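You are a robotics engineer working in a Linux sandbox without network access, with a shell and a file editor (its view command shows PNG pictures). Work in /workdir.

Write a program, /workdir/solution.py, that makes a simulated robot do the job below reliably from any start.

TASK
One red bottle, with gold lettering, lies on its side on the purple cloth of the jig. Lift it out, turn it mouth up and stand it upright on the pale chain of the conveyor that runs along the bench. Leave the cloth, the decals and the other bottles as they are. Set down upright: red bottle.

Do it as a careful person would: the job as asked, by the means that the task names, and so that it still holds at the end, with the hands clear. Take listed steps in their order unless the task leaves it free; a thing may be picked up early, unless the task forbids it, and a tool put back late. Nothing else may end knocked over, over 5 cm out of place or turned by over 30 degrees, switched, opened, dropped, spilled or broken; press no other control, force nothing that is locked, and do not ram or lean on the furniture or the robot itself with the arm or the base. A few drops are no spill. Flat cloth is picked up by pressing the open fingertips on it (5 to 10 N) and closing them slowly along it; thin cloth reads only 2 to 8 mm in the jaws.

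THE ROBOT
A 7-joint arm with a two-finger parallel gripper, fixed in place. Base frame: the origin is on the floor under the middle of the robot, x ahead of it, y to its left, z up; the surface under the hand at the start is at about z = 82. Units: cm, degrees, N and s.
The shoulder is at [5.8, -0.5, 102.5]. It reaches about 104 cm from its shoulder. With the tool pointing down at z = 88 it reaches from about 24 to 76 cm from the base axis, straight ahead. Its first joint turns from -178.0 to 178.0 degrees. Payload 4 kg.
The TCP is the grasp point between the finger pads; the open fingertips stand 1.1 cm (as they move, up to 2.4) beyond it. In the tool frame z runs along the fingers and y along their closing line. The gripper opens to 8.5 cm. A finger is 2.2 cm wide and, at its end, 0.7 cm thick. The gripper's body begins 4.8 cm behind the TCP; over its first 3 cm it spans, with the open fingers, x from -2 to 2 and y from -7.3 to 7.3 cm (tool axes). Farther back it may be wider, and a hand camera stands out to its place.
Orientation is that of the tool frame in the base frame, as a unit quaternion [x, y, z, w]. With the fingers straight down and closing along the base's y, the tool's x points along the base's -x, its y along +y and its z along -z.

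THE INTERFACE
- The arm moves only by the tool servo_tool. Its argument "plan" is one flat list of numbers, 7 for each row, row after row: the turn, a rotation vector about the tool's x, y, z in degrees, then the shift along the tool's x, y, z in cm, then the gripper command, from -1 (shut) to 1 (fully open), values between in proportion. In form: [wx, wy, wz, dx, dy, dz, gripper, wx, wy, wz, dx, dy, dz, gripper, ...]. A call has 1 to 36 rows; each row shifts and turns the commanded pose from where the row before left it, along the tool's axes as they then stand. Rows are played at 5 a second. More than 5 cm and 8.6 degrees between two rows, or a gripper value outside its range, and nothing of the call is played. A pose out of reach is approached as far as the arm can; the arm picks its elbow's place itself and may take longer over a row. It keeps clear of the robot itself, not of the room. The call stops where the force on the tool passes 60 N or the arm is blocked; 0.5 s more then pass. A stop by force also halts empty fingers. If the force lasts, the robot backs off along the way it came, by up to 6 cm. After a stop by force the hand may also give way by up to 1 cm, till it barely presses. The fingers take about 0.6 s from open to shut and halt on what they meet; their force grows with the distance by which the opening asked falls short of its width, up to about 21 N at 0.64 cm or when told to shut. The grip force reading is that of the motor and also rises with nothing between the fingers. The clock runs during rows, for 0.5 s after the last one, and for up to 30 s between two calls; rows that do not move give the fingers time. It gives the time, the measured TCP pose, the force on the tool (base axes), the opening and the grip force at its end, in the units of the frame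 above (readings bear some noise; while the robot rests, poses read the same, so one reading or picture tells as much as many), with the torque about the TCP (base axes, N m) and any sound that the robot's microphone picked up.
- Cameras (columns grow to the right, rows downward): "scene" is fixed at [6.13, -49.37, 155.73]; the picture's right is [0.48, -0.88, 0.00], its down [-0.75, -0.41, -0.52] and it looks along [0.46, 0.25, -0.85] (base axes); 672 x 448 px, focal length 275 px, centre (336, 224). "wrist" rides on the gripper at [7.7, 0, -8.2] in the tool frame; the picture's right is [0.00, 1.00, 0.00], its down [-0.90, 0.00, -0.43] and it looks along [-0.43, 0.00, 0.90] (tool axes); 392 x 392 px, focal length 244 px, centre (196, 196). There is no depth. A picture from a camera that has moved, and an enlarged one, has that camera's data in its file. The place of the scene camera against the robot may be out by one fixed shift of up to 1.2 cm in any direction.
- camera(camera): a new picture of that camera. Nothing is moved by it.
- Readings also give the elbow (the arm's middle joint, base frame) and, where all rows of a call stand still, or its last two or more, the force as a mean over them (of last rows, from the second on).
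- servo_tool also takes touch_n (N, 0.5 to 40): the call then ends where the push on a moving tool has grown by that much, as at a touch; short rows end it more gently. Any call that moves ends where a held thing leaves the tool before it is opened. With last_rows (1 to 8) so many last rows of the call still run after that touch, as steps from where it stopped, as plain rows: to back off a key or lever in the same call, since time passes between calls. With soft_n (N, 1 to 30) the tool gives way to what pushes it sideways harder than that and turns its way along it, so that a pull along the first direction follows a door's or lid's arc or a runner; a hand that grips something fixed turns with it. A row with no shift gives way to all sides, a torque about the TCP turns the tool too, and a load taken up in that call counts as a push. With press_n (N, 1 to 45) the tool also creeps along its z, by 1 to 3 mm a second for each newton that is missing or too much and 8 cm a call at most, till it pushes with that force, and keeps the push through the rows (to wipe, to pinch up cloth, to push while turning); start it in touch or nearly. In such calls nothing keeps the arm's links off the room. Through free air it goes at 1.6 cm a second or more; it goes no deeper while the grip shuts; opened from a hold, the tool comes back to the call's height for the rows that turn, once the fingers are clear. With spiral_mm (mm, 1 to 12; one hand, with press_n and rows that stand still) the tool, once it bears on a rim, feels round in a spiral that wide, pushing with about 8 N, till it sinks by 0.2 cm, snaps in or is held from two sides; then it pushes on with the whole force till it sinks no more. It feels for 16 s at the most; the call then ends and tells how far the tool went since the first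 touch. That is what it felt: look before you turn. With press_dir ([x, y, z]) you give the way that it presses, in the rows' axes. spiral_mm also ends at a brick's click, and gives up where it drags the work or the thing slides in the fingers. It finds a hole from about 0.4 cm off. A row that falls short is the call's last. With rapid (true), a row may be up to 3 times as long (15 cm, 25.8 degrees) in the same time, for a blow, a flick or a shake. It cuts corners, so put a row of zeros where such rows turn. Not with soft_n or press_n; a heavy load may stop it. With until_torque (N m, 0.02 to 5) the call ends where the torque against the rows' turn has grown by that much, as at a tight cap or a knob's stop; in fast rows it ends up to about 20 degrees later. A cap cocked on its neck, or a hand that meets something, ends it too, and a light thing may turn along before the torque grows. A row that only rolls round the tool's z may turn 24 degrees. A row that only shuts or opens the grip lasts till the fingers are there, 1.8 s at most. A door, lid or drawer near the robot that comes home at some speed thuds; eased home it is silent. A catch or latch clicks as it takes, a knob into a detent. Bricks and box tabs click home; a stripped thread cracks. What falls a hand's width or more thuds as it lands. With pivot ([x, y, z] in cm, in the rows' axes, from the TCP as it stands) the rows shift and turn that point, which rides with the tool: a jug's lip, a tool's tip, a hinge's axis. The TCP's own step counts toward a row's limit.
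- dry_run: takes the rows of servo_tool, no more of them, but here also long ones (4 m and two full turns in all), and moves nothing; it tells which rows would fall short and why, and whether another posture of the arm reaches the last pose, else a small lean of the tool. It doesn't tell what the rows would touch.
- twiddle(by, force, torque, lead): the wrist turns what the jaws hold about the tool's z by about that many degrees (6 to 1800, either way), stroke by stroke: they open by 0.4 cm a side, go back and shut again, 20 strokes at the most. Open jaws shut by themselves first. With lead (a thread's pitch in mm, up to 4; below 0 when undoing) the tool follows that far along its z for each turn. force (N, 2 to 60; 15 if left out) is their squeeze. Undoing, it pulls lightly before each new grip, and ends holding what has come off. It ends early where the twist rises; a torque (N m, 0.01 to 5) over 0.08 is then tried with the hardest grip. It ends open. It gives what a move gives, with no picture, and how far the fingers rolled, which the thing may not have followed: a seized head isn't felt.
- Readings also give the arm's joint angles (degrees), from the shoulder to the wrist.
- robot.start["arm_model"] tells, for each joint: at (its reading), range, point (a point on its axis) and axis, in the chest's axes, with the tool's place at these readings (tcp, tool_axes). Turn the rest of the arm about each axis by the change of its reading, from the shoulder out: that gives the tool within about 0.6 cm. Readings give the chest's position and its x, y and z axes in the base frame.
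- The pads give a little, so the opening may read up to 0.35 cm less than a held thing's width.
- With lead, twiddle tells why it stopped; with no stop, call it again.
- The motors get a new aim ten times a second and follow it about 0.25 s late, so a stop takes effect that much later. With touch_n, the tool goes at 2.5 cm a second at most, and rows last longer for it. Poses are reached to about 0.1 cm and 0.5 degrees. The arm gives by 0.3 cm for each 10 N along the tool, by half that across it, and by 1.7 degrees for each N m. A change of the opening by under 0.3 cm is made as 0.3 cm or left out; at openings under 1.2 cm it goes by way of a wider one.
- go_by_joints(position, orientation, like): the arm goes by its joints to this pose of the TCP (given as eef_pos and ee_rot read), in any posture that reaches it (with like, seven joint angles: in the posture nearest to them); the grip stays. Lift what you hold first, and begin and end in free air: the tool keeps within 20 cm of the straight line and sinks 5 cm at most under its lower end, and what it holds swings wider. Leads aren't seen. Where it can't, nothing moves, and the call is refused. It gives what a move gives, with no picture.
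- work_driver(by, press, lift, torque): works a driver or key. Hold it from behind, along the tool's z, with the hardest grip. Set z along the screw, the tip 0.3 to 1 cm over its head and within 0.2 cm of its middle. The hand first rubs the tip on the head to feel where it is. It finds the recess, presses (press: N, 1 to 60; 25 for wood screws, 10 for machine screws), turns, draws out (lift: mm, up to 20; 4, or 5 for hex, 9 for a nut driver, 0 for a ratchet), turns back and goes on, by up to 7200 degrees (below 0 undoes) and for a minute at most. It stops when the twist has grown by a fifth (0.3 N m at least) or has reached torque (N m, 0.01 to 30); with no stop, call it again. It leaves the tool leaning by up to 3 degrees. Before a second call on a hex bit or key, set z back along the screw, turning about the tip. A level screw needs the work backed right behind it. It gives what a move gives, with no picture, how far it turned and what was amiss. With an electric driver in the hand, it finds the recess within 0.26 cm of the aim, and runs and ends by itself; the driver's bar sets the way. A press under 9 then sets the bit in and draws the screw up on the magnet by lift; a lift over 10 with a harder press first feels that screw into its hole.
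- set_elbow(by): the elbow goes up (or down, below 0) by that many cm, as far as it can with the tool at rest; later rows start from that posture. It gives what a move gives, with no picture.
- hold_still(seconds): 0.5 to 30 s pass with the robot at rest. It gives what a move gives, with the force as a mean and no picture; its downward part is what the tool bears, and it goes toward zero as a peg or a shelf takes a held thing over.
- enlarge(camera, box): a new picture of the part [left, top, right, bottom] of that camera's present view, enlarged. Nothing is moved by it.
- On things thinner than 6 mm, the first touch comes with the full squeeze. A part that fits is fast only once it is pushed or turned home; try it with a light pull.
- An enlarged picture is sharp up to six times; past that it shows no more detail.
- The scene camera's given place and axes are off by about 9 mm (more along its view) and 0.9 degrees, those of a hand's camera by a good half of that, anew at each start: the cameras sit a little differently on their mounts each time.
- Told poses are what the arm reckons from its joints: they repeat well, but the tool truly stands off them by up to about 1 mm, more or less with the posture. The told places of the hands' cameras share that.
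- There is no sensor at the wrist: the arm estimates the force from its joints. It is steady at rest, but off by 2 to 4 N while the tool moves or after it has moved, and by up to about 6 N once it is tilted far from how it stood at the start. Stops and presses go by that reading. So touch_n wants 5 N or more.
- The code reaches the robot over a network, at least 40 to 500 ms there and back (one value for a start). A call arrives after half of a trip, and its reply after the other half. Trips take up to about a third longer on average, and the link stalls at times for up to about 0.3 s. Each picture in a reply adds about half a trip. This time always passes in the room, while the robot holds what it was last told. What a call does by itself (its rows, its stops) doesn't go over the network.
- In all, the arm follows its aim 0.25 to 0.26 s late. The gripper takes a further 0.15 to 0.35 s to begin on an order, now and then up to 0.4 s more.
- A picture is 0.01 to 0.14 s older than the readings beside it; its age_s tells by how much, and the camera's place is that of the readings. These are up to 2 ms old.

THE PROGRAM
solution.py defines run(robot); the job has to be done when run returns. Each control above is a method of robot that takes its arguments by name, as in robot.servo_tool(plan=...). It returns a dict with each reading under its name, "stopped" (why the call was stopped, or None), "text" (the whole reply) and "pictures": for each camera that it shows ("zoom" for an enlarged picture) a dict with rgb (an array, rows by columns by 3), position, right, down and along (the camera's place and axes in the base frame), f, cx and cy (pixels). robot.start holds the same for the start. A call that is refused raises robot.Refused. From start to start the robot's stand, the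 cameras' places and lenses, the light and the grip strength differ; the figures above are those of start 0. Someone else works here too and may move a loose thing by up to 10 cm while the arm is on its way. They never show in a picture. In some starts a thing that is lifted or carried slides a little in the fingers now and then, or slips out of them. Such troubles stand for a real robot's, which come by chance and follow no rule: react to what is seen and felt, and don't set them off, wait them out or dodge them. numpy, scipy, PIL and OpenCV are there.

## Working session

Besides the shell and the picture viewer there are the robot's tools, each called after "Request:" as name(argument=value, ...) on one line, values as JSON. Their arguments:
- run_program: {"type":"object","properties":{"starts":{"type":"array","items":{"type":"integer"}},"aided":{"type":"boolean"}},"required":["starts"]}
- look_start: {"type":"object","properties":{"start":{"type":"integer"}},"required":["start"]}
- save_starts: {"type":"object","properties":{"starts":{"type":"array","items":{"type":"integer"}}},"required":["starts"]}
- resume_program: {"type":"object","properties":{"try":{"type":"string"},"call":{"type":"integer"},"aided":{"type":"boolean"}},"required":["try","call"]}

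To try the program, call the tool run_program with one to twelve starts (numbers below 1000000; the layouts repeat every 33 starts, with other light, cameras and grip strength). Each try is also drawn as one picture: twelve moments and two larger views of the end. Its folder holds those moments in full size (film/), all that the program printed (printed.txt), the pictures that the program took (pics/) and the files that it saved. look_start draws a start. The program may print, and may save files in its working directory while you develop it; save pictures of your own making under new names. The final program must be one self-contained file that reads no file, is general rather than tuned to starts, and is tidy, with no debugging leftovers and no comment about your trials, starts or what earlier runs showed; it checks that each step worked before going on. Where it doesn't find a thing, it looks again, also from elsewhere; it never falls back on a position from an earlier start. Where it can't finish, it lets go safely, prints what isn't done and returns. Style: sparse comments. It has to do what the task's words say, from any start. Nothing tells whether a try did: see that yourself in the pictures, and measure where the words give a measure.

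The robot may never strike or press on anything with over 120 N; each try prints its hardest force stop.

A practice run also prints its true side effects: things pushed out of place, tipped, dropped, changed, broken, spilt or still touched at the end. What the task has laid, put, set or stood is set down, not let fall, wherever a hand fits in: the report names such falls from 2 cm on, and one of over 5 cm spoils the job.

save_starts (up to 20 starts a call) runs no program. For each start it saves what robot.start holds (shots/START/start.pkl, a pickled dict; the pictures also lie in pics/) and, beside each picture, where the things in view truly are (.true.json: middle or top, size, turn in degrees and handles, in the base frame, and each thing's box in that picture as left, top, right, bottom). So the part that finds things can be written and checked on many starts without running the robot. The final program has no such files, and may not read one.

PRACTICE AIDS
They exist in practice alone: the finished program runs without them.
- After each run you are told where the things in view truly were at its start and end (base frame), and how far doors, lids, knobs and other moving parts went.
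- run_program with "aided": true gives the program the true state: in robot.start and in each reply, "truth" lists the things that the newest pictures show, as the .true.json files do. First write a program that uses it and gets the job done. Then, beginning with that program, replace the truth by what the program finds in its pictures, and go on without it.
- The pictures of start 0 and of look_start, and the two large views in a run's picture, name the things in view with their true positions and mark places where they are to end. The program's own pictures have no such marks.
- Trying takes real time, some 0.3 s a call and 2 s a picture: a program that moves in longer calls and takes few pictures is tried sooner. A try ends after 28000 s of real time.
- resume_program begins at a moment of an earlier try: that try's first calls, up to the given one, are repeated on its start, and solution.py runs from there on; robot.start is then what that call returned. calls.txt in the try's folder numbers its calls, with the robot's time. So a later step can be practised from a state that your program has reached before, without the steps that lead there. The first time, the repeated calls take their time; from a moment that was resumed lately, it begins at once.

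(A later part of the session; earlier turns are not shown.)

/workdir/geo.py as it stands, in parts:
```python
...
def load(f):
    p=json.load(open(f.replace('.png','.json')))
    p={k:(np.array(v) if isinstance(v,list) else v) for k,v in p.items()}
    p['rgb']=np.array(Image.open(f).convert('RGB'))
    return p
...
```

```bash
cd /workdir; cat > showlog.py <<'EOF'
import pickle,sys,numpy as np
from scipy.spatial.transform import Rotation as Rot
np.set_printoptions(precision=2,suppress=True)
L=pickle.load(open(sys.argv[1]+'/log.pkl','rb'))
lo=int(sys.argv[2]) if len(sys.argv)>2 else 0; hi=int(sys.argv[3]) if len(sys.argv)>3 else 999
for i,o in list(enumerate(L))[lo:hi]:
    if 'name' in o: continue
    R=Rot.from_quat(o['ee_rot']).as_matrix(); p=np.array(o['eef_pos'])
    tr=o.get('truth') or []; tr=tr['things'] if isinstance(tr,dict) else tr
    b=[t for t in tr if 'bottle with a gold' in t['name']]
    s=''
    if b: s=f"{b[0]['centre']} {b[0]['yaw']} {b[0]['tilt']} {R.T@(b[0]['centre']-p)}"
    print(i,o['t'],p.round(1),'F',o['force'],'g',o['finger_gap'],o['grasp_force'],'q',[round(x) for x in o['joint angles']],s,(o['stopped'] or '')[:90])
EOF
ls runs/006_start1; python3 showlog.py runs/006_start1 11; echo; python3 showlog.py runs/006_start2 13; echo;  python3 showlog.py runs/006_start5 0 22
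```

```text
calls.txt
film
film.png
log.pkl
pics
printed.txt
solution.py
views.pkl
11 17.3 [ 17.4 -60.6  97.4] F [-0.5, -0.3, -0.6] g 8.51 0.0 q [77, -58, 111, 52, 53, 95, 55] [25.7, -60.7, 88.5] -91.0 90 [ 8.34 -0.02  8.89] 
13 21.6 [ 17.3 -60.5  88.4] F [0.4, 0.9, 0.5] g 8.51 0.0 q [75, -64, 113, 61, 56, 85, 50] [25.7, -60.7, 88.5] -91.0 90 [ 8.37  0.03 -0.09] 
14 23.8 [ 19.5 -60.6  88.6] F [-0.5, 1.4, -0.5] g 8.51 0.1 q [77, -64, 113, 60, 56, 85, 49] [25.7, -60.7, 88.5] -91.0 90 [6.17 0.01 0.08] 
15 26.5 [ 19.6 -60.5  87.6] F [-0.3, 0.1, -0.1] g 8.51 0.0 q [76, -64, 113, 61, 56, 84, 48] [25.7, -60.7, 88.5] -91.0 89 [ 6.16  0.07 -0.86] stopped in row 11: the force on the tool changed by as much as was asked; the commanded po
17 28.4 [ 19.5 -60.6  87.6] F [-0.2, -3.0, 1.3] g 7.88 23.9 q [76, -64, 113, 61, 56, 84, 48] [25.8, -60.7, 88.5] -91.0 89 [ 6.33 -0.03 -0.82] 
19 31.4 [ 18.5 -60.6  93.6] F [-1.5, 1.2, 7.8] g 4.81 23.3 q [76, -61, 110, 57, 55, 90, 51] [24.6, -60.7, 88.6] -91.0 89 [ 6.07 -0.07  5.1 ] stopped in row 9: the held thing left the tool; the commanded pose is now the measured one

13 25.7 [ 17.3 -55.5  88.5] F [-0.8, -0.5, 0.4] g 8.53 0.0 q [68, -65, 101, 75, 63, 87, 39] [25.7, -55.7, 88.5] -91.0 90 [ 8.42  0.07 -0.05] 
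14 28.2 [ 19.6 -55.6  88.5] F [-1.2, 0.5, 0.1] g 8.53 0.0 q [71, -66, 101, 74, 63, 87, 38] [25.7, -55.7, 88.5] -91.0 90 [6.13 0.   0.06] 
15 31.4 [ 19.5 -55.6  87.6] F [-0.4, 0.2, 0.5] g 8.53 0.1 q [70, -66, 101, 76, 64, 85, 37] [25.7, -55.7, 88.5] -91.0 90 [ 6.21  0.01 -0.9 ] stopped in row 11: the force on the tool changed by as much as was asked; the commanded po
17 34.1 [ 19.5 -55.6  87.6] F [-0.8, 0.3, 1.8] g 7.88 25.6 q [70, -66, 101, 75, 64, 86, 37] [25.7, -55.7, 88.5] -91.0 89 [ 6.2  -0.03 -0.94] 
19 37.4 [ 18.5 -55.5  92.5] F [-0.9, 0.3, -7.7] g 7.88 25.5 q [70, -62, 99, 72, 61, 90, 40] [24.7, -55.6, 92.8] -91.0 96 [ 6.22  0.   -0.32] 
21 42.9 [ 17.  -53.1 109. ] F [-1.6, 0.1, -8.6] g 7.88 25.1 q [37, -90, 66, 84, 33, 66, 54] [19.6, -53.2, 114.7] -92.0 31 [ 6.18 -0.1   1.03] 
23 50.5 [ 73.4 -45.4 100.1] F [-1.4, 0.2, -8.5] g 7.83 24.6 q [101, -72, 118, 90, 29, -27, 36] [75.1, -45.8, 106.1] -99.0 22 [ 6.15 -0.06  1.18] 
25 53.2 [ 74.6 -45.8  92. ] F [-2.4, -0.1, -7.1] g 7.83 24.3 q [103, -82, 119, 86, 36, -30, 36] [76.2, -46.3, 98.1] -99.0 22 [6.18 0.03 1.13] 
27 57.1 [ 74.6 -45.9  90.2] F [-2.1, 0.2, -3.2] g 7.83 24.5 q [103, -84, 119, 86, 38, -30, 37] [76.2, -46.3, 96.2] -99.0 22 [ 6.17 -0.01  1.16] stopped in row 11: the force on the tool changed by as much as was asked; the commanded po
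28 58.8 [ 74.6 -45.9  90.1] F [-1.5, 1.1, -4.3] g 7.83 24.7 q [103, -85, 119, 85, 39, -30, 37] [76.2, -46.3, 96.2] -99.0 22 [ 6.18 -0.03  1.18] stopped in row 4: the force on the tool changed by as much as was asked; the commanded pos
29 60.6 [ 74.6 -45.8  90.2] F [-2.4, 1.3, -4.3] g 7.83 24.6 q [103, -85, 119, 86, 39, -30, 37] [76.2, -46.2, 96.2] -99.0 22 [ 6.16 -0.03  1.16] stopped in row 5: the force on the tool changed by as much as was asked; the commanded pos
30 62.4 [ 74.6 -45.9  90.1] F [-2.2, 1.8, -4.1] g 7.83 24.8 q [103, -85, 118, 85, 39, -30, 37] [76.1, -46.3, 96.2] -99.0 22 [ 6.17 -0.02  1.11] stopped in row 4: the force on the tool changed by as much as was asked; the commanded pos
31 64.1 [ 74.6 -45.8  90.2] F [-1.8, 1.3, -3.3] g 7.83 25.1 q [103, -85, 118, 85, 38, -29, 37] [76.3, -46.3, 96.2] -99.0 22 [6.18 0.01 1.18] stopped in row 4: the force on the tool changed by as much as was asked; the commanded pos
33 66.6 [ 74.2 -46.   90.2] F [-5.4, 2.0, -0.2] g 8.53 0.1 q [102, -85, 119, 86, 38, -30, 37] [79.1, -48.1, 94.6] -101.0 53 [4.87 0.78 4.83] 
35 70.3 [ 67.6 -44.1  90.8] F [-2.1, 0.0, -3.0] g 8.53 0.3 q [95, -82, 120, 99, 37, -35, 40] [73.6, -48.3, 92.0] -116.0 70 [1.84 2.49 6.69] 
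37 74.2 [ 58.3 -41.4 109.6] F [-1.0, 0.3, -2.6] g 8.53 0.0 q [79, -48, 108, 110, 19, -13, 30] [62.5, -53.1, 87.5] -4.0 85 [-19.41  10.2   12.71] 

0 0.0 [ 46.    0.4 109.9] F [0.0, 0.0, 0.0] g 8.5 0.1 q [-48, 33, -85, 82, 33, 94, 147] [25.7, -55.7, 88.5] -91.0 90 [ 20.22 -56.09  21.35] 
1 2.2 [ 36.6 -10.  114.6] F [-1.5, 2.0, 1.3] g 8.5 0.0 q [-66, 46, -119, 85, 44, 117, 175] [25.7, -55.7, 88.5] -91.0 90 [ 34.3  -30.07  28.41] 
3 3.3 [ 36.5  -9.9 114.6] F [-1.0, 0.4, 0.6] g 8.5 0.0 q [-66, 46, -119, 85, 44, 118, 176] [25.7, -55.7, 88.5] -91.0 90 [ 34.56 -29.85  28.55] 
5 4.4 [ 36.5  -9.9 114.5] F [-0.7, -0.5, 0.9] g 8.5 0.1 q [-66, 46, -119, 85, 44, 117, 176] [25.7, -55.7, 88.5] -91.0 90 [ 34.57 -29.83  28.45] 
7 5.5 [ 36.5  -9.9 114.4] F [-0.8, 1.3, 0.7] g 8.5 0.0 q [-66, 46, -120, 86, 44, 117, 176] [25.7, -55.7, 88.5] -91.0 90 [ 34.85 -29.28  28.48] 
9 6.6 [ 36.5 -10.  114.4] F [0.3, -0.1, 1.0] g 8.5 0.1 q [-66, 46, -120, 86, 44, 117, 176] [25.7, -55.7, 88.5] -91.0 90 [ 34.8  -29.27  28.41] 
11 7.7 [ 36.4 -10.  114.2] F [-0.8, 0.6, -0.1] g 8.5 0.0 q [-66, 46, -120, 86, 44, 117, 175] [25.7, -55.7, 88.5] -91.0 90 [ 35.01 -28.96  28.28] 
13 9.1 [ 36.2 -10.3 113.8] F [-0.4, 1.1, 0.3] g 8.5 0.1 q [-67, 47, -121, 88, 45, 117, 176] [25.7, -55.7, 88.5] -91.0 90 [ 35.36 -28.17  27.77] 
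14 10.1 [ 35.8 -10.3 113.5] F [-0.6, 0.6, 2.0] g 8.5 0.0 q [-67, 48, -123, 89, 45, 117, 175] [25.7, -55.7, 88.5] -91.0 90 [ 35.53 -27.8   27.36] 
15 18.0 [ 21.   -4.8 104.9] F [-0.4, 1.2, 0.8] g 8.5 0.0 q [-62, 59, -149, 122, 29, 114, 176] [25.7, -55.7, 88.5] -91.0 90 [49.47 -8.54 18.89] 
16 19.4 [ 19.5  -4.3 103.9] F [-0.4, 0.1, 1.4] g 8.5 0.1 q [-60, 59, -151, 125, 26, 112, 175] [25.7, -55.7, 88.5] -91.0 90 [50.58 -5.98 17.97] 
17 23.1 [ 19.5  -4.3 103.9] F [-0.4, 0.1, 1.4] g 8.5 0.1 q [-60, 60, -151, 125, 26, 112, 175] [25.7, -55.7, 88.5] -91.0 90 [50.6  -6.16 17.82] 
18 24.0 [ 19.5  -4.3 103.9] F [-0.3, 0.3, 1.5] g 8.5 0.2 q [-60, 60, -151, 125, 26, 112, 175] [25.7, -55.7, 88.5] -91.0 90 [50.6  -6.16 17.82] 
19 27.8 [ 19.5  -4.3 103.9] F [-0.3, 0.2, 1.5] g 8.5 0.0 q [-60, 60, -151, 125, 26, 112, 175] [25.7, -55.7, 88.5] -91.0 90 [50.6  -6.16 17.82] 
20 29.5 [ 19.5  -4.3 103.9] F [-0.5, 0.3, 1.4] g 8.5 0.1 q [-60, 60, -151, 125, 26, 112, 175] [25.7, -55.7, 88.5] -91.0 90 [50.6  -6.16 17.82] 
21 31.4 [ 19.5  -4.3 103.9] F [-0.3, 0.1, 1.5] g 8.5 0.0 q [-60, 60, -151, 125, 26, 112, 175] [25.7, -55.7, 88.5] -91.0 90 [50.6  -6.16 17.82] 
```

```bash
cd /workdir; for s in 0 3 4; do python3 showlog.py runs/006_start$s 17 24 | cut -c1-170; done; python3 -c "
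import pickle,numpy as np
for i in range(20):
    s=pickle.load(open(f'shots/{i}/start.pkl','rb'))
    print(i,s['eef_pos'],s['joint angles'],s['elbow'])
"
```

```text
17 35.0 [ 24.5 -50.6  87.6] F [2.1, 0.1, 0.8] g 7.88 20.8 q [76, -55, 115, 83, 51, 74, 34] [30.7, -50.7, 88.5] -91.0 89 [ 6.16 -0.03 -0.87] 
19 38.4 [ 23.5 -50.6  92.6] F [-0.1, -0.1, -6.7] g 7.88 20.7 q [75, -52, 112, 79, 48, 80, 37] [29.7, -50.7, 92.8] -91.0 97 [ 6.21  0.01 -0.19] 
21 44.0 [ 22.  -47.9 108.9] F [0.2, -1.9, -3.7] g 7.88 21.1 q [32, -82, 76, 98, 21, 50, 59] [23.4, -48.0, 114.9] -94.0 22 [ 6.16  0.02 -0.15] 
23 51.4 [ 78.5 -40.8 100. ] F [-0.4, -3.1, -3.9] g 7.88 20.5 q [108, -74, 114, 88, 14, -30, 52] [78.9, -40.9, 106.2] -105.0 12 [ 6.18 -0.04 -0.15] 
17 34.0 [ 24.5 -50.6  87.7] F [-1.1, -3.5, 0.5] g 7.88 23.3 q [77, -54, 117, 83, 50, 73, 34] [30.8, -50.7, 88.5] -91.0 89 [ 6.33 -0.03 -0.81] 
19 37.0 [ 23.5 -50.6  92.6] F [-1.0, 0.5, -6.6] g 7.88 23.5 q [75, -51, 114, 80, 47, 79, 37] [29.7, -50.7, 92.6] -91.0 98 [ 6.2   0.03 -0.07] 
21 42.1 [ 21.8 -48.  109. ] F [2.9, 3.2, -8.6] g 7.88 23.9 q [32, -81, 77, 98, 19, 50, 61] [23.3, -48.2, 115.0] -95.0 22 [ 6.21  0.02 -0.1 ] 
23 49.4 [ 78.4 -40.5 100. ] F [4.2, 2.4, -6.7] g 7.88 23.7 q [108, -76, 112, 89, 14, -30, 55] [78.9, -40.6, 106.3] -105.0 13 [ 6.27 -0.   -0.04] 
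17 28.8 [ 19.5 -60.6  87.6] F [-1.1, -0.2, 2.2] g 7.89 38.8 q [76, -65, 111, 60, 58, 85, 48] [25.8, -60.7, 88.5] -91.0 89 [ 6.3  -0.08 -0.91] 
19 31.4 [ 18.5 -60.6  92.5] F [-0.1, -1.2, -7.0] g 7.89 38.7 q [77, -62, 110, 56, 56, 91, 51] [24.7, -60.7, 92.8] -91.0 96 [ 6.2  -0.07 -0.26] 
21 36.1 [ 17.  -57.8 108.9] F [-0.9, 0.7, -6.4] g 7.89 38.7 q [40, -84, 75, 73, 23, 68, 65] [18.3, -57.9, 115.0] -95.0 21 [ 6.21 -0.03 -0.24] 
23 42.8 [ 73.5 -50.6 100.1] F [-0.6, -0.3, -5.9] g 7.89 38.0 q [98, -80, 106, 81, 28, -15, 48] [73.7, -50.6, 106.3] -105.0 11 [ 6.21 -0.03 -0.28] 
0 [39.24, -24.0, 113.81] [-19.5, 13.2, 22.4, 75.1, -5.1, 92.6, -138.9] [15.12, -3.8, 143.39]
1 [15.97, -43.46, 109.47] [-64.3, 18.4, 19.0, 75.9, -5.9, 86.6, -97.3] [11.3, -12.39, 142.28]
2 [42.11, -18.47, 112.37] [-4.1, 13.0, 30.7, 78.8, -6.6, 90.0, -145.8] [15.7, -1.31, 143.41]
3 [10.18, -36.23, 113.55] [-83.0, 6.9, 0.7, 82.7, -0.1, 90.5, -96.3] [6.11, -5.1, 144.31]
4 [36.25, -24.41, 110.32] [-27.0, 10.2, 15.1, 84.9, -2.7, 85.3, -138.0] [12.5, -3.92, 143.92]
5 [45.99, 0.35, 109.89] [-48.0, 32.7, -84.7, 81.7, 32.6, 94.1, 146.8] [19.99, -17.18, 138.19]
6 [45.81, 4.06, 110.86] [-39.7, 24.9, -71.0, 80.1, 23.4, 91.1, 151.0] [18.59, -11.71, 140.91]
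7 [7.88, -45.28, 105.87] [-73.9, 20.2, 20.4, 80.2, -7.0, 80.9, -85.7] [9.5, -14.29, 141.91]
8 [29.83, -22.83, 112.7] [-40.2, 2.1, 4.0, 89.4, -0.2, 88.5, -135.8] [6.88, -1.51, 144.51]
9 [18.04, -32.99, 116.74] [-52.2, 5.0, 20.4, 79.3, -1.7, 96.1, -107.7] [7.91, -3.4, 144.41]
10 [34.8, -30.12, 107.2] [-46.2, 14.6, 0.5, 84.6, -0.2, 80.8, -133.5] [13.01, -8.0, 143.18]
11 [16.33, -43.04, 108.52] [-61.0, 18.3, 22.7, 78.2, -7.0, 84.9, -96.7] [12.0, -12.08, 142.29]
12 [33.04, -29.7, 105.98] [-46.5, 12.8, 1.7, 89.3, -0.4, 77.8, -131.7] [12.11, -7.2, 143.5]
13 [30.51, -33.41, 106.77] [-51.9, 14.3, 2.7, 85.8, -0.7, 79.9, -125.4] [11.98, -8.5, 143.18]
14 [44.48, 1.36, 106.66] [-49.8, 34.3, -87.9, 89.4, 34.2, 89.3, 142.0] [20.09, -18.4, 137.6]
15 [11.12, -35.96, 111.43] [-82.3, 6.8, -0.2, 86.7, 0.0, 86.5, -97.9] [6.1, -5.0, 144.29]
16 [37.25, -5.47, 116.6] [103.6, -33.5, 65.2, 85.4, 31.7, 107.2, 147.7] [12.2, -21.91, 137.9]
17 [7.33, -36.87, 115.27] [-67.3, 7.4, 24.8, 79.5, -3.0, 93.7, -88.3] [7.62, -5.38, 144.2]
18 [19.99, -31.99, 111.23] [-64.8, 4.7, 2.0, 89.3, -0.1, 85.9, -113.2] [6.99, -3.4, 144.4]
19 [37.28, -26.98, 116.78] [-31.9, 13.8, 12.8, 68.4, -3.0, 98.0, -136.0] [14.38, -5.8, 143.3]
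```

View /workdir/runs/006_start2/film.png

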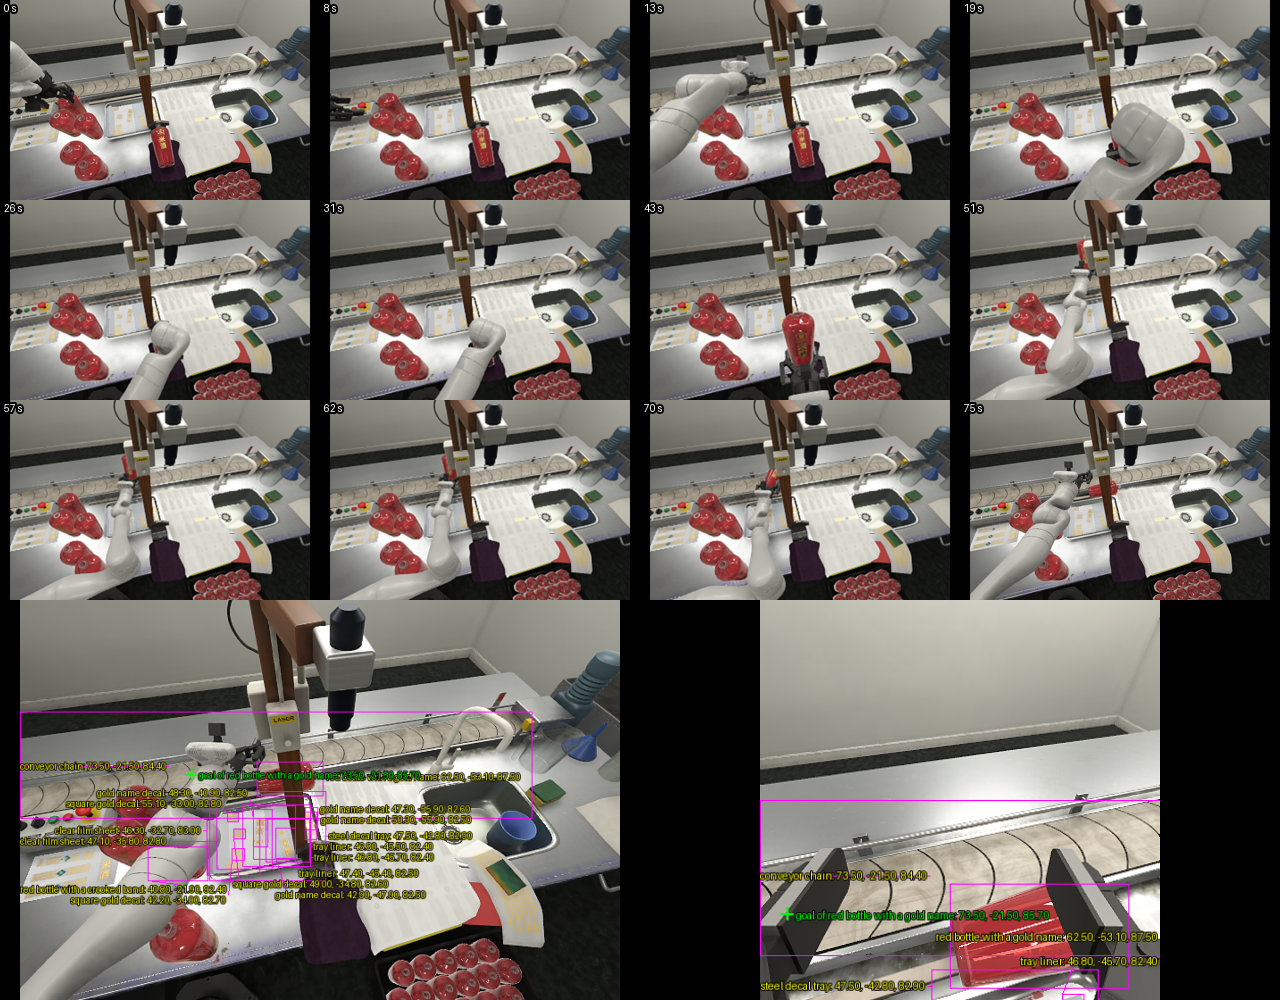

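```bash
cd /workdir; cat > kin.py <<'EOF'
import pickle, numpy as np
from scipy.spatial.transform import Rotation as Rot
from scipy.optimize import least_squares
np.set_printoptions(precision=1,suppress=True,linewidth=160)
def tool(heading, pitch):
    return Rot.from_euler('ZY', [heading, pitch], degrees=True).as_matrix() @ np.array([[0, 0, 1], [0, -1, 0], [1, 0, 0.]])
class Model:
    def __init__(s, start):
        m=start['arm_model']; o=np.array(start['chest position']); A=np.array(start['chest axes']).T
        s.at=np.array(m['at']); s.lim=np.array(m['range']); s.pts=np.array(m['point']+[m['tcp']])@A.T+o
        s.ax=np.array(m['axis'])@A.T; s.ax/=np.linalg.norm(s.ax,axis=1)[:,None]; s.R=Rot.from_quat(start['ee_rot']).as_matrix()
    def fk(s,q):
        T=Rot.from_rotvec(s.ax*np.radians(q-s.at)[:,None]).as_matrix(); R=np.eye(3); P=[s.pts[0]]
        for i in range(7):
            R=R@T[i]; P.append(P[-1]+R@(s.pts[i+1]-s.pts[i]))
        return np.array(P),R@s.R
    def ik(s,p,R,q0,q3=0):
        def f(q):
            P,Q=s.fk(q); return np.r_[P[-1]-p,Rot.from_matrix(Q.T@R).as_rotvec(degrees=True),.3*(q[2]-q3)]
        r=least_squares(f,q0); return r.x
if __name__=='__main__':
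    M=Model(pickle.load(open('shots/9/start.pkl','rb')))
    print(M.fk(np.array([-43.4, 65.8, -7.1, 87.5, -133.7, 61.2, 165.6]))[0][[3,5,7]])
    for name,off in [('A',(0,0,0)),('B',(-5,-10,0)),('C',(-5,-5,0))]:
        for h in (5,0,-15):
            R=tool(h,5); y=-32.5+31*np.sin(np.radians(h))
            for q3 in (-30,-15,0,15,30):
                q=M.ik(np.array([78.5,y,89.5])+off,R,np.array([-43,65,0,87,-133,61,165.]),q3)
                print(name,h,q,'elbow',M.fk(q)[0][3]-off)
EOF
python3 kin.py
```

```text
[[ 33.5 -26.7 119.8]
 [ 46.8 -33.1  92. ]
 [ 77.6 -33.1  89.4]]
A 5 [ -55.    70.6  -30.    86.  -122.3   47.6  175.6] elbow [ 28.2 -32.8 116.8]
A 5 [ -46.7   66.9  -15.    86.4 -126.6   56.9  167.4] elbow [ 32.1 -28.5 119.1]
A 5 [ -38.    65.4   -0.    86.8 -131.7   65.4  159.5] elbow [ 35.8 -23.9 120. ]
A 5 [ -29.1   66.    15.    87.2 -137.5   73.1  151.3] elbow [ 39.4 -19.2 119.4]
A 5 [ -20.5   68.9   30.    87.6 -144.3   80.2  142.3] elbow [ 42.6 -14.4 117.4]
A 0 [ -55.1   70.5  -30.    86.2 -129.1   47.4  179.8] elbow [ 28.1 -32.8 116.8]
A 0 [ -46.8   66.9  -15.    86.6 -132.5   56.1  170.3] elbow [ 32.  -28.5 119.2]
A 0 [ -38.1   65.4   -0.    87.  -136.8   63.8  161.4] elbow [ 35.8 -24.  120. ]
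A 0 [ -29.2   66.    15.    87.4 -142.1   70.9  152.4] elbow [ 39.4 -19.2 119.4]
A 0 [ -20.6   68.8   30.    87.8 -148.3   77.3  142.8] elbow [ 42.6 -14.4 117.4]
A -15 [ -54.1   71.   -30.    84.2 -149.4   47.8  191.6] elbow [ 28.7 -32.5 116.5]
A -15 [ -46.    67.4  -15.    84.6 -150.9   53.4  178.9] elbow [ 32.5 -28.3 118.8]
A -15 [ -37.4   65.9    0.    85.  -153.5   58.4  167.4] elbow [ 36.2 -23.7 119.6]
A -15 [ -28.7   66.5   15.    85.4 -157.    62.9  156.2] elbow [ 39.7 -19.  119.1]
A -15 [ -20.2   69.3   30.    85.8 -161.3   66.8  144.7] elbow [ 42.8 -14.2 117. ]
B 5 [ -64.9   72.6  -30.    78.2 -103.    47.4  159.9] elbow [ 27.4 -26.5 115.4]
B 5 [ -57.3   69.1  -15.    78.6 -110.9   57.6  155.9] elbow [ 31.7 -23.3 117.6]
B 5 [ -49.2   67.7    0.    79.  -118.5   66.9  151. ] elbow [ 36.  -19.8 118.4]
B 5 [ -41.    68.3   15.    79.4 -126.4   75.5  145.2] elbow [ 40.2 -16.1 117.9]
B 5 [ -33.1   70.9   30.    79.8 -135.1   83.5  138.2] elbow [ 44.1 -12.2 116. ]
B 0 [ -65.1   72.5  -30.    78.4 -109.5   46.   164. ] elbow [ 27.3 -26.5 115.4]
B 0 [ -57.4   69.1  -15.    78.8 -116.4   55.7  158.6] elbow [ 31.7 -23.4 117.7]
B 0 [ -49.3   67.6    0.    79.2 -123.3   64.6  152.6] elbow [ 36.  -19.8 118.5]
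B 0 [ -41.1   68.2   15.    79.6 -130.6   72.8  146. ] elbow [ 40.1 -16.1 117.9]
B 0 [ -33.1   70.8   30.    80.  -138.8   80.3  138.3] elbow [ 44.  -12.3 116. ]
B -15 [ -64.    73.   -30.    76.6 -130.7   42.6  177.1] elbow [ 28.1 -26.3 115.1]
B -15 [ -56.5   69.6  -15.    76.9 -134.4   50.3  167.3] elbow [ 32.3 -23.1 117.3]
B -15 [ -48.5   68.2   -0.    77.3 -139.1   57.2  158.2] elbow [ 36.5 -19.6 118.1]
B -15 [ -40.4   68.8   15.    77.8 -144.5   63.4  149. ] elbow [ 40.5 -15.9 117.6]
B -15 [ -32.7   71.3   30.    78.1 -150.8   69.   139.4] elbow [ 44.3 -12.1 115.6]
C 5 [ -62.8   70.3  -30.    87.  -112.6   48.9  170.2] elbow [ 28.5 -30.4 116.9]
C 5 [ -54.5   66.7  -15.    87.3 -118.2   59.2  164.1] elbow [ 32.9 -26.7 119.3]
C 5 [ -45.6   65.1   -0.    87.7 -124.2   68.6  157.7] elbow [ 37.3 -22.7 120.2]
C 5 [ -36.7   65.8   15.    88.1 -130.7   77.3  150.8] elbow [ 41.5 -18.4 119.6]
C 5 [ -28.    68.6   30.    88.5 -138.3   85.3  142.7] elbow [ 45.4 -14.  117.5]
C 0 [ -63.    70.3  -30.    87.1 -119.2   48.2  174.2] elbow [ 28.4 -30.5 117. ]
C 0 [ -54.6   66.6  -15.    87.5 -123.8   58.   166.7] elbow [ 32.9 -26.7 119.3]
C 0 [ -45.7   65.1   -0.    87.9 -129.1   66.9  159.3] elbow [ 37.3 -22.7 120.2]
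C 0 [ -36.8   65.7   15.    88.3 -135.1   75.   151.5] elbow [ 41.4 -18.4 119.6]
C 0 [ -28.1   68.6   30.    88.7 -142.2   82.5  142.8] elbow [ 45.4 -14.  117.5]
C -15 [ -61.9   70.7  -30.    85.3 -139.6   47.4  186. ] elbow [ 29.1 -30.2 116.7]
C -15 [ -53.7   67.1  -15.    85.7 -141.9   54.5  174.6] elbow [ 33.5 -26.5 119. ]
C -15 [ -45.    65.6   -0.    86.1 -145.3   60.9  164.3] elbow [ 37.7 -22.4 119.9]
C -15 [ -36.1   66.2   15.    86.5 -149.6   66.8  154.1] elbow [ 41.8 -18.2 119.3]
C -15 [ -27.6   69.    30.    86.9 -154.9   72.   143.5] elbow [ 45.6 -13.8 117.2]
```

Request:
save_starts(starts=[20,21,22,23,24,25,26,27,28,29,30,31,32,33,34,38,49,71])

```text
shots/20: start.pkl, pics/000_scene.true.json, pics/000_wrist.true.json
shots/21: start.pkl, pics/000_scene.true.json, pics/000_wrist.true.json
shots/22: start.pkl, pics/000_scene.true.json, pics/000_wrist.true.json
shots/23: start.pkl, pics/000_scene.true.json, pics/000_wrist.true.json
shots/24: start.pkl, pics/000_scene.true.json, pics/000_wrist.true.json
shots/25: start.pkl, pics/000_scene.true.json, pics/000_wrist.true.json
shots/26: start.pkl, pics/000_scene.true.json, pics/000_wrist.true.json
shots/27: start.pkl, pics/000_scene.true.json, pics/000_wrist.true.json
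shots/28: start.pkl, pics/000_scene.true.json, pics/000_wrist.true.json
shots/29: start.pkl, pics/000_scene.true.json, pics/000_wrist.true.json
shots/30: start.pkl, pics/000_scene.true.json, pics/000_wrist.true.json
shots/31: start.pkl, pics/000_scene.true.json, pics/000_wrist.true.json
shots/32: start.pkl, pics/000_scene.true.json, pics/000_wrist.true.json
shots/33: start.pkl, pics/000_scene.true.json, pics/000_wrist.true.json
shots/34: start.pkl, pics/000_scene.true.json, pics/000_wrist.true.json
shots/38: start.pkl, pics/000_scene.true.json, pics/000_wrist.true.json
shots/49: start.pkl, pics/000_scene.true.json, pics/000_wrist.true.json
shots/71: start.pkl, pics/000_scene.true.json, pics/000_wrist.true.json
```

```bash
cd /workdir; python3 -c "
import pickle,json,numpy as np
for i in list(range(20,35))+[38,49,71]:
    s=pickle.load(open(f'shots/{i}/start.pkl','rb'))
    L=json.load(open(f'shots/{i}/pics/000_scene.true.json'))['things']
    b=[t['centre'] for t in L if 'bottle with a gold' in t['name']]
    print(i,s['eef_pos'],s['joint angles'],b,s['pictures']['scene']['position'])
"; python3 - <<'EOF'
from PIL import Image
ids=list(range(20,35))+[38,49,71]
W=Image.new('RGB',(448*3,299*6))
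for j,i in enumerate(ids): W.paste(Image.open(f'/workdir/shots/{i}/pics/000_scene.png').resize((448,299)),((j%3)*448,(j//3)*299))
W.save('/workdir/tmp/a.png')
EOF
```

```text
20 [5.14, -37.27, 108.09] [-91.4, 8.5, 0.1, 90.7, 0.0, 80.8, -88.5] [[25.7, -60.7, 88.5]] [  5.31 -63.82 155.69]
21 [15.63, -34.26, 110.72] [-73.9, 5.7, 0.8, 89.2, -0.1, 85.0, -105.3] [[25.7, -55.7, 88.5]] [  5.22 -64.03 155.57]
22 [2.5, -37.56, 112.57] [-95.3, 8.5, 0.3, 82.5, 0.0, 88.9, -84.4] [[25.7, -60.7, 88.5]] [ 21.47 -64.27 155.53]
23 [39.24, -27.51, 109.85] [-21.9, 16.6, 25.2, 78.3, -7.0, 86.6, -133.4] [[25.7, -55.7, 88.5]] [  6.09 -50.08 155.61]
24 [11.0, -35.99, 112.6] [-81.1, 6.7, 1.4, 84.7, -0.2, 88.7, -97.4] [[25.7, -55.7, 88.5]] [ 22.02 -49.19 139.5 ]
25 [19.99, -31.84, 115.77] [-66.1, 4.6, 0.5, 81.2, -0.1, 94.1, -113.4] [[25.7, -55.7, 88.5]] [  5.54 -49.91 155.42]
26 [10.58, -36.1, 114.18] [-82.6, 6.8, 0.4, 81.7, -0.1, 91.6, -97.0] [[25.7, -55.7, 88.5]] [  4.75  63.05 156.33]
27 [20.01, -41.4, 108.33] [-57.0, 17.4, 20.6, 79.6, -6.1, 84.1, -102.7] [[25.7, -55.7, 88.5]] [ 39.39 -64.79 155.44]
28 [32.86, -31.93, 109.84] [-49.8, 14.2, 0.4, 80.3, -0.1, 85.4, -129.7] [[25.7, -55.7, 88.5]] [  6.48 -64.52 155.91]
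29 [44.17, -31.63, 107.31] [-29.1, 25.8, 18.1, 68.8, -7.7, 86.5, -134.0] [[25.7, -55.7, 88.5]] [ 22.58 -49.97 139.43]
30 [45.97, 0.28, 111.62] [54.0, 34.5, 98.3, 82.0, -35.0, 101.2, -141.7] [[25.7, -55.7, 88.5]] [  5.66 -63.86 155.74]
31 [37.64, 0.28, 115.57] [109.9, -30.0, 68.1, 87.5, 28.5, 102.9, 142.1] [[25.7, -55.7, 88.5]] [  6.22 -64.23 155.83]
32 [41.6, -19.91, 112.48] [-10.3, 13.0, 25.5, 78.0, -5.6, 90.1, -144.9] [[25.7, -55.7, 88.5]] [ 22.19 -49.27 155.48]
33 [44.59, -11.53, 113.11] [7.3, 12.5, 31.8, 78.1, -6.5, 91.0, -156.2] [[30.7, -50.7, 88.5]] [ 21.38  62.64 157.42]
34 [20.33, -31.72, 114.05] [-64.3, 4.5, 1.8, 84.5, -0.2, 91.0, -114.0] [[25.7, -60.7, 88.5]] [  5.4  -63.68 139.78]
38 [44.06, -31.77, 106.7] [-24.5, 26.5, 26.5, 70.0, -11.7, 85.9, -130.6] [[25.7, -55.7, 88.5]] [  5.98 -64.66 155.58]
49 [20.43, -31.56, 112.77] [-63.7, 4.4, 2.1, 86.9, -0.2, 88.7, -114.2] [[25.7, -60.7, 88.5]] [  6.14 -49.64 155.67]
71 [8.16, -45.33, 106.89] [-72.5, 20.0, 22.0, 78.8, -7.5, 82.5, -85.6] [[25.7, -55.7, 88.5]] [  5.61 -64.18 139.58]
```

View /workdir/tmp/a.png

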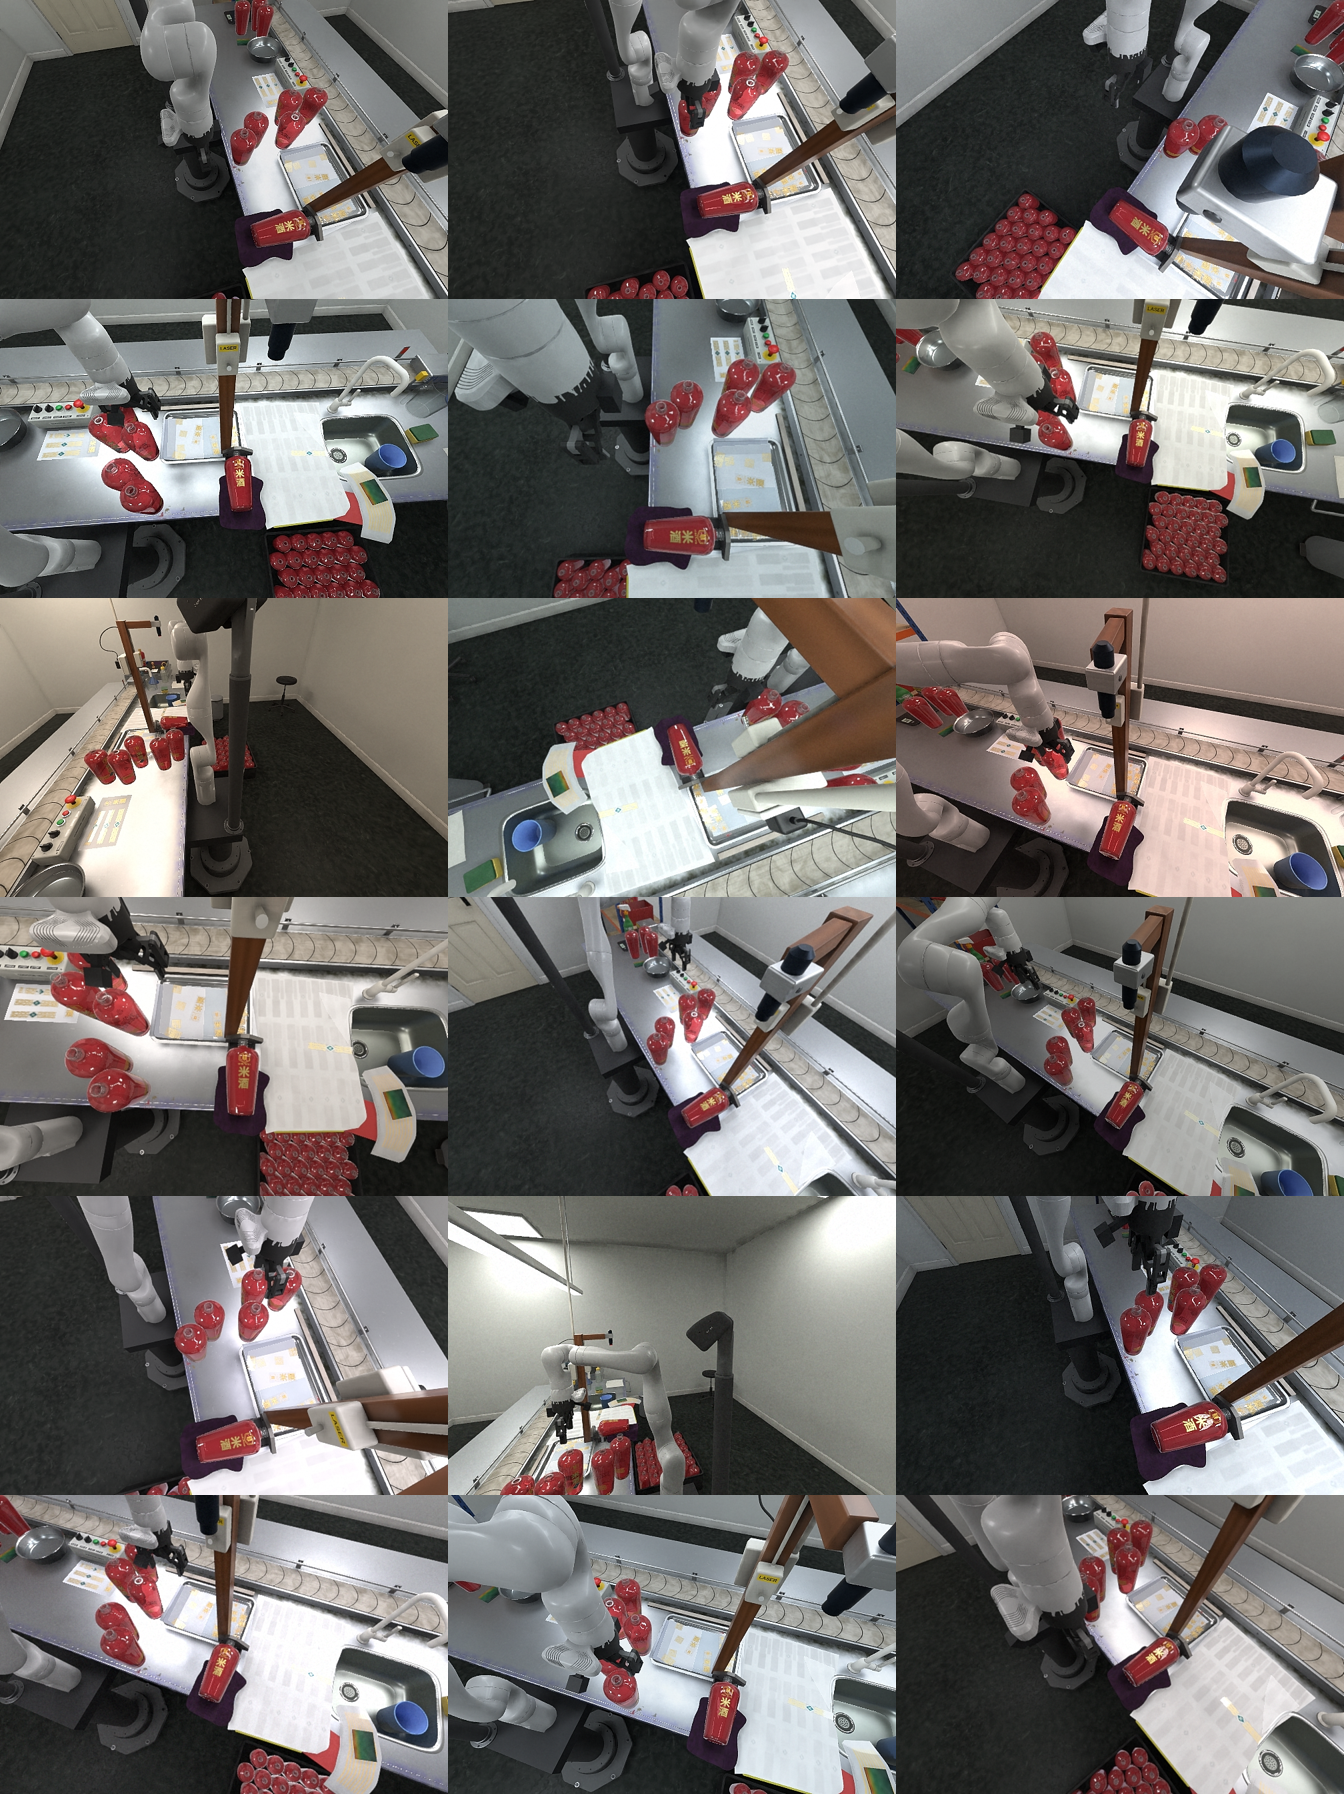

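```bash
cd /workdir; python3 - <<'EOF'
import pickle,numpy as np
from PIL import Image
rows=[]
for s in (0,2,3,4):
    V=pickle.load(open(f'runs/006_start{s}/views.pkl','rb'))
    rows.append(np.hstack([V[k]['rgb'] for k in ('v1','v2','v3','v4','v6')]))
Image.fromarray(np.vstack(rows)).resize((1568,1254)).save('tmp/a.png')
EOF
```

```text
(no output)
```

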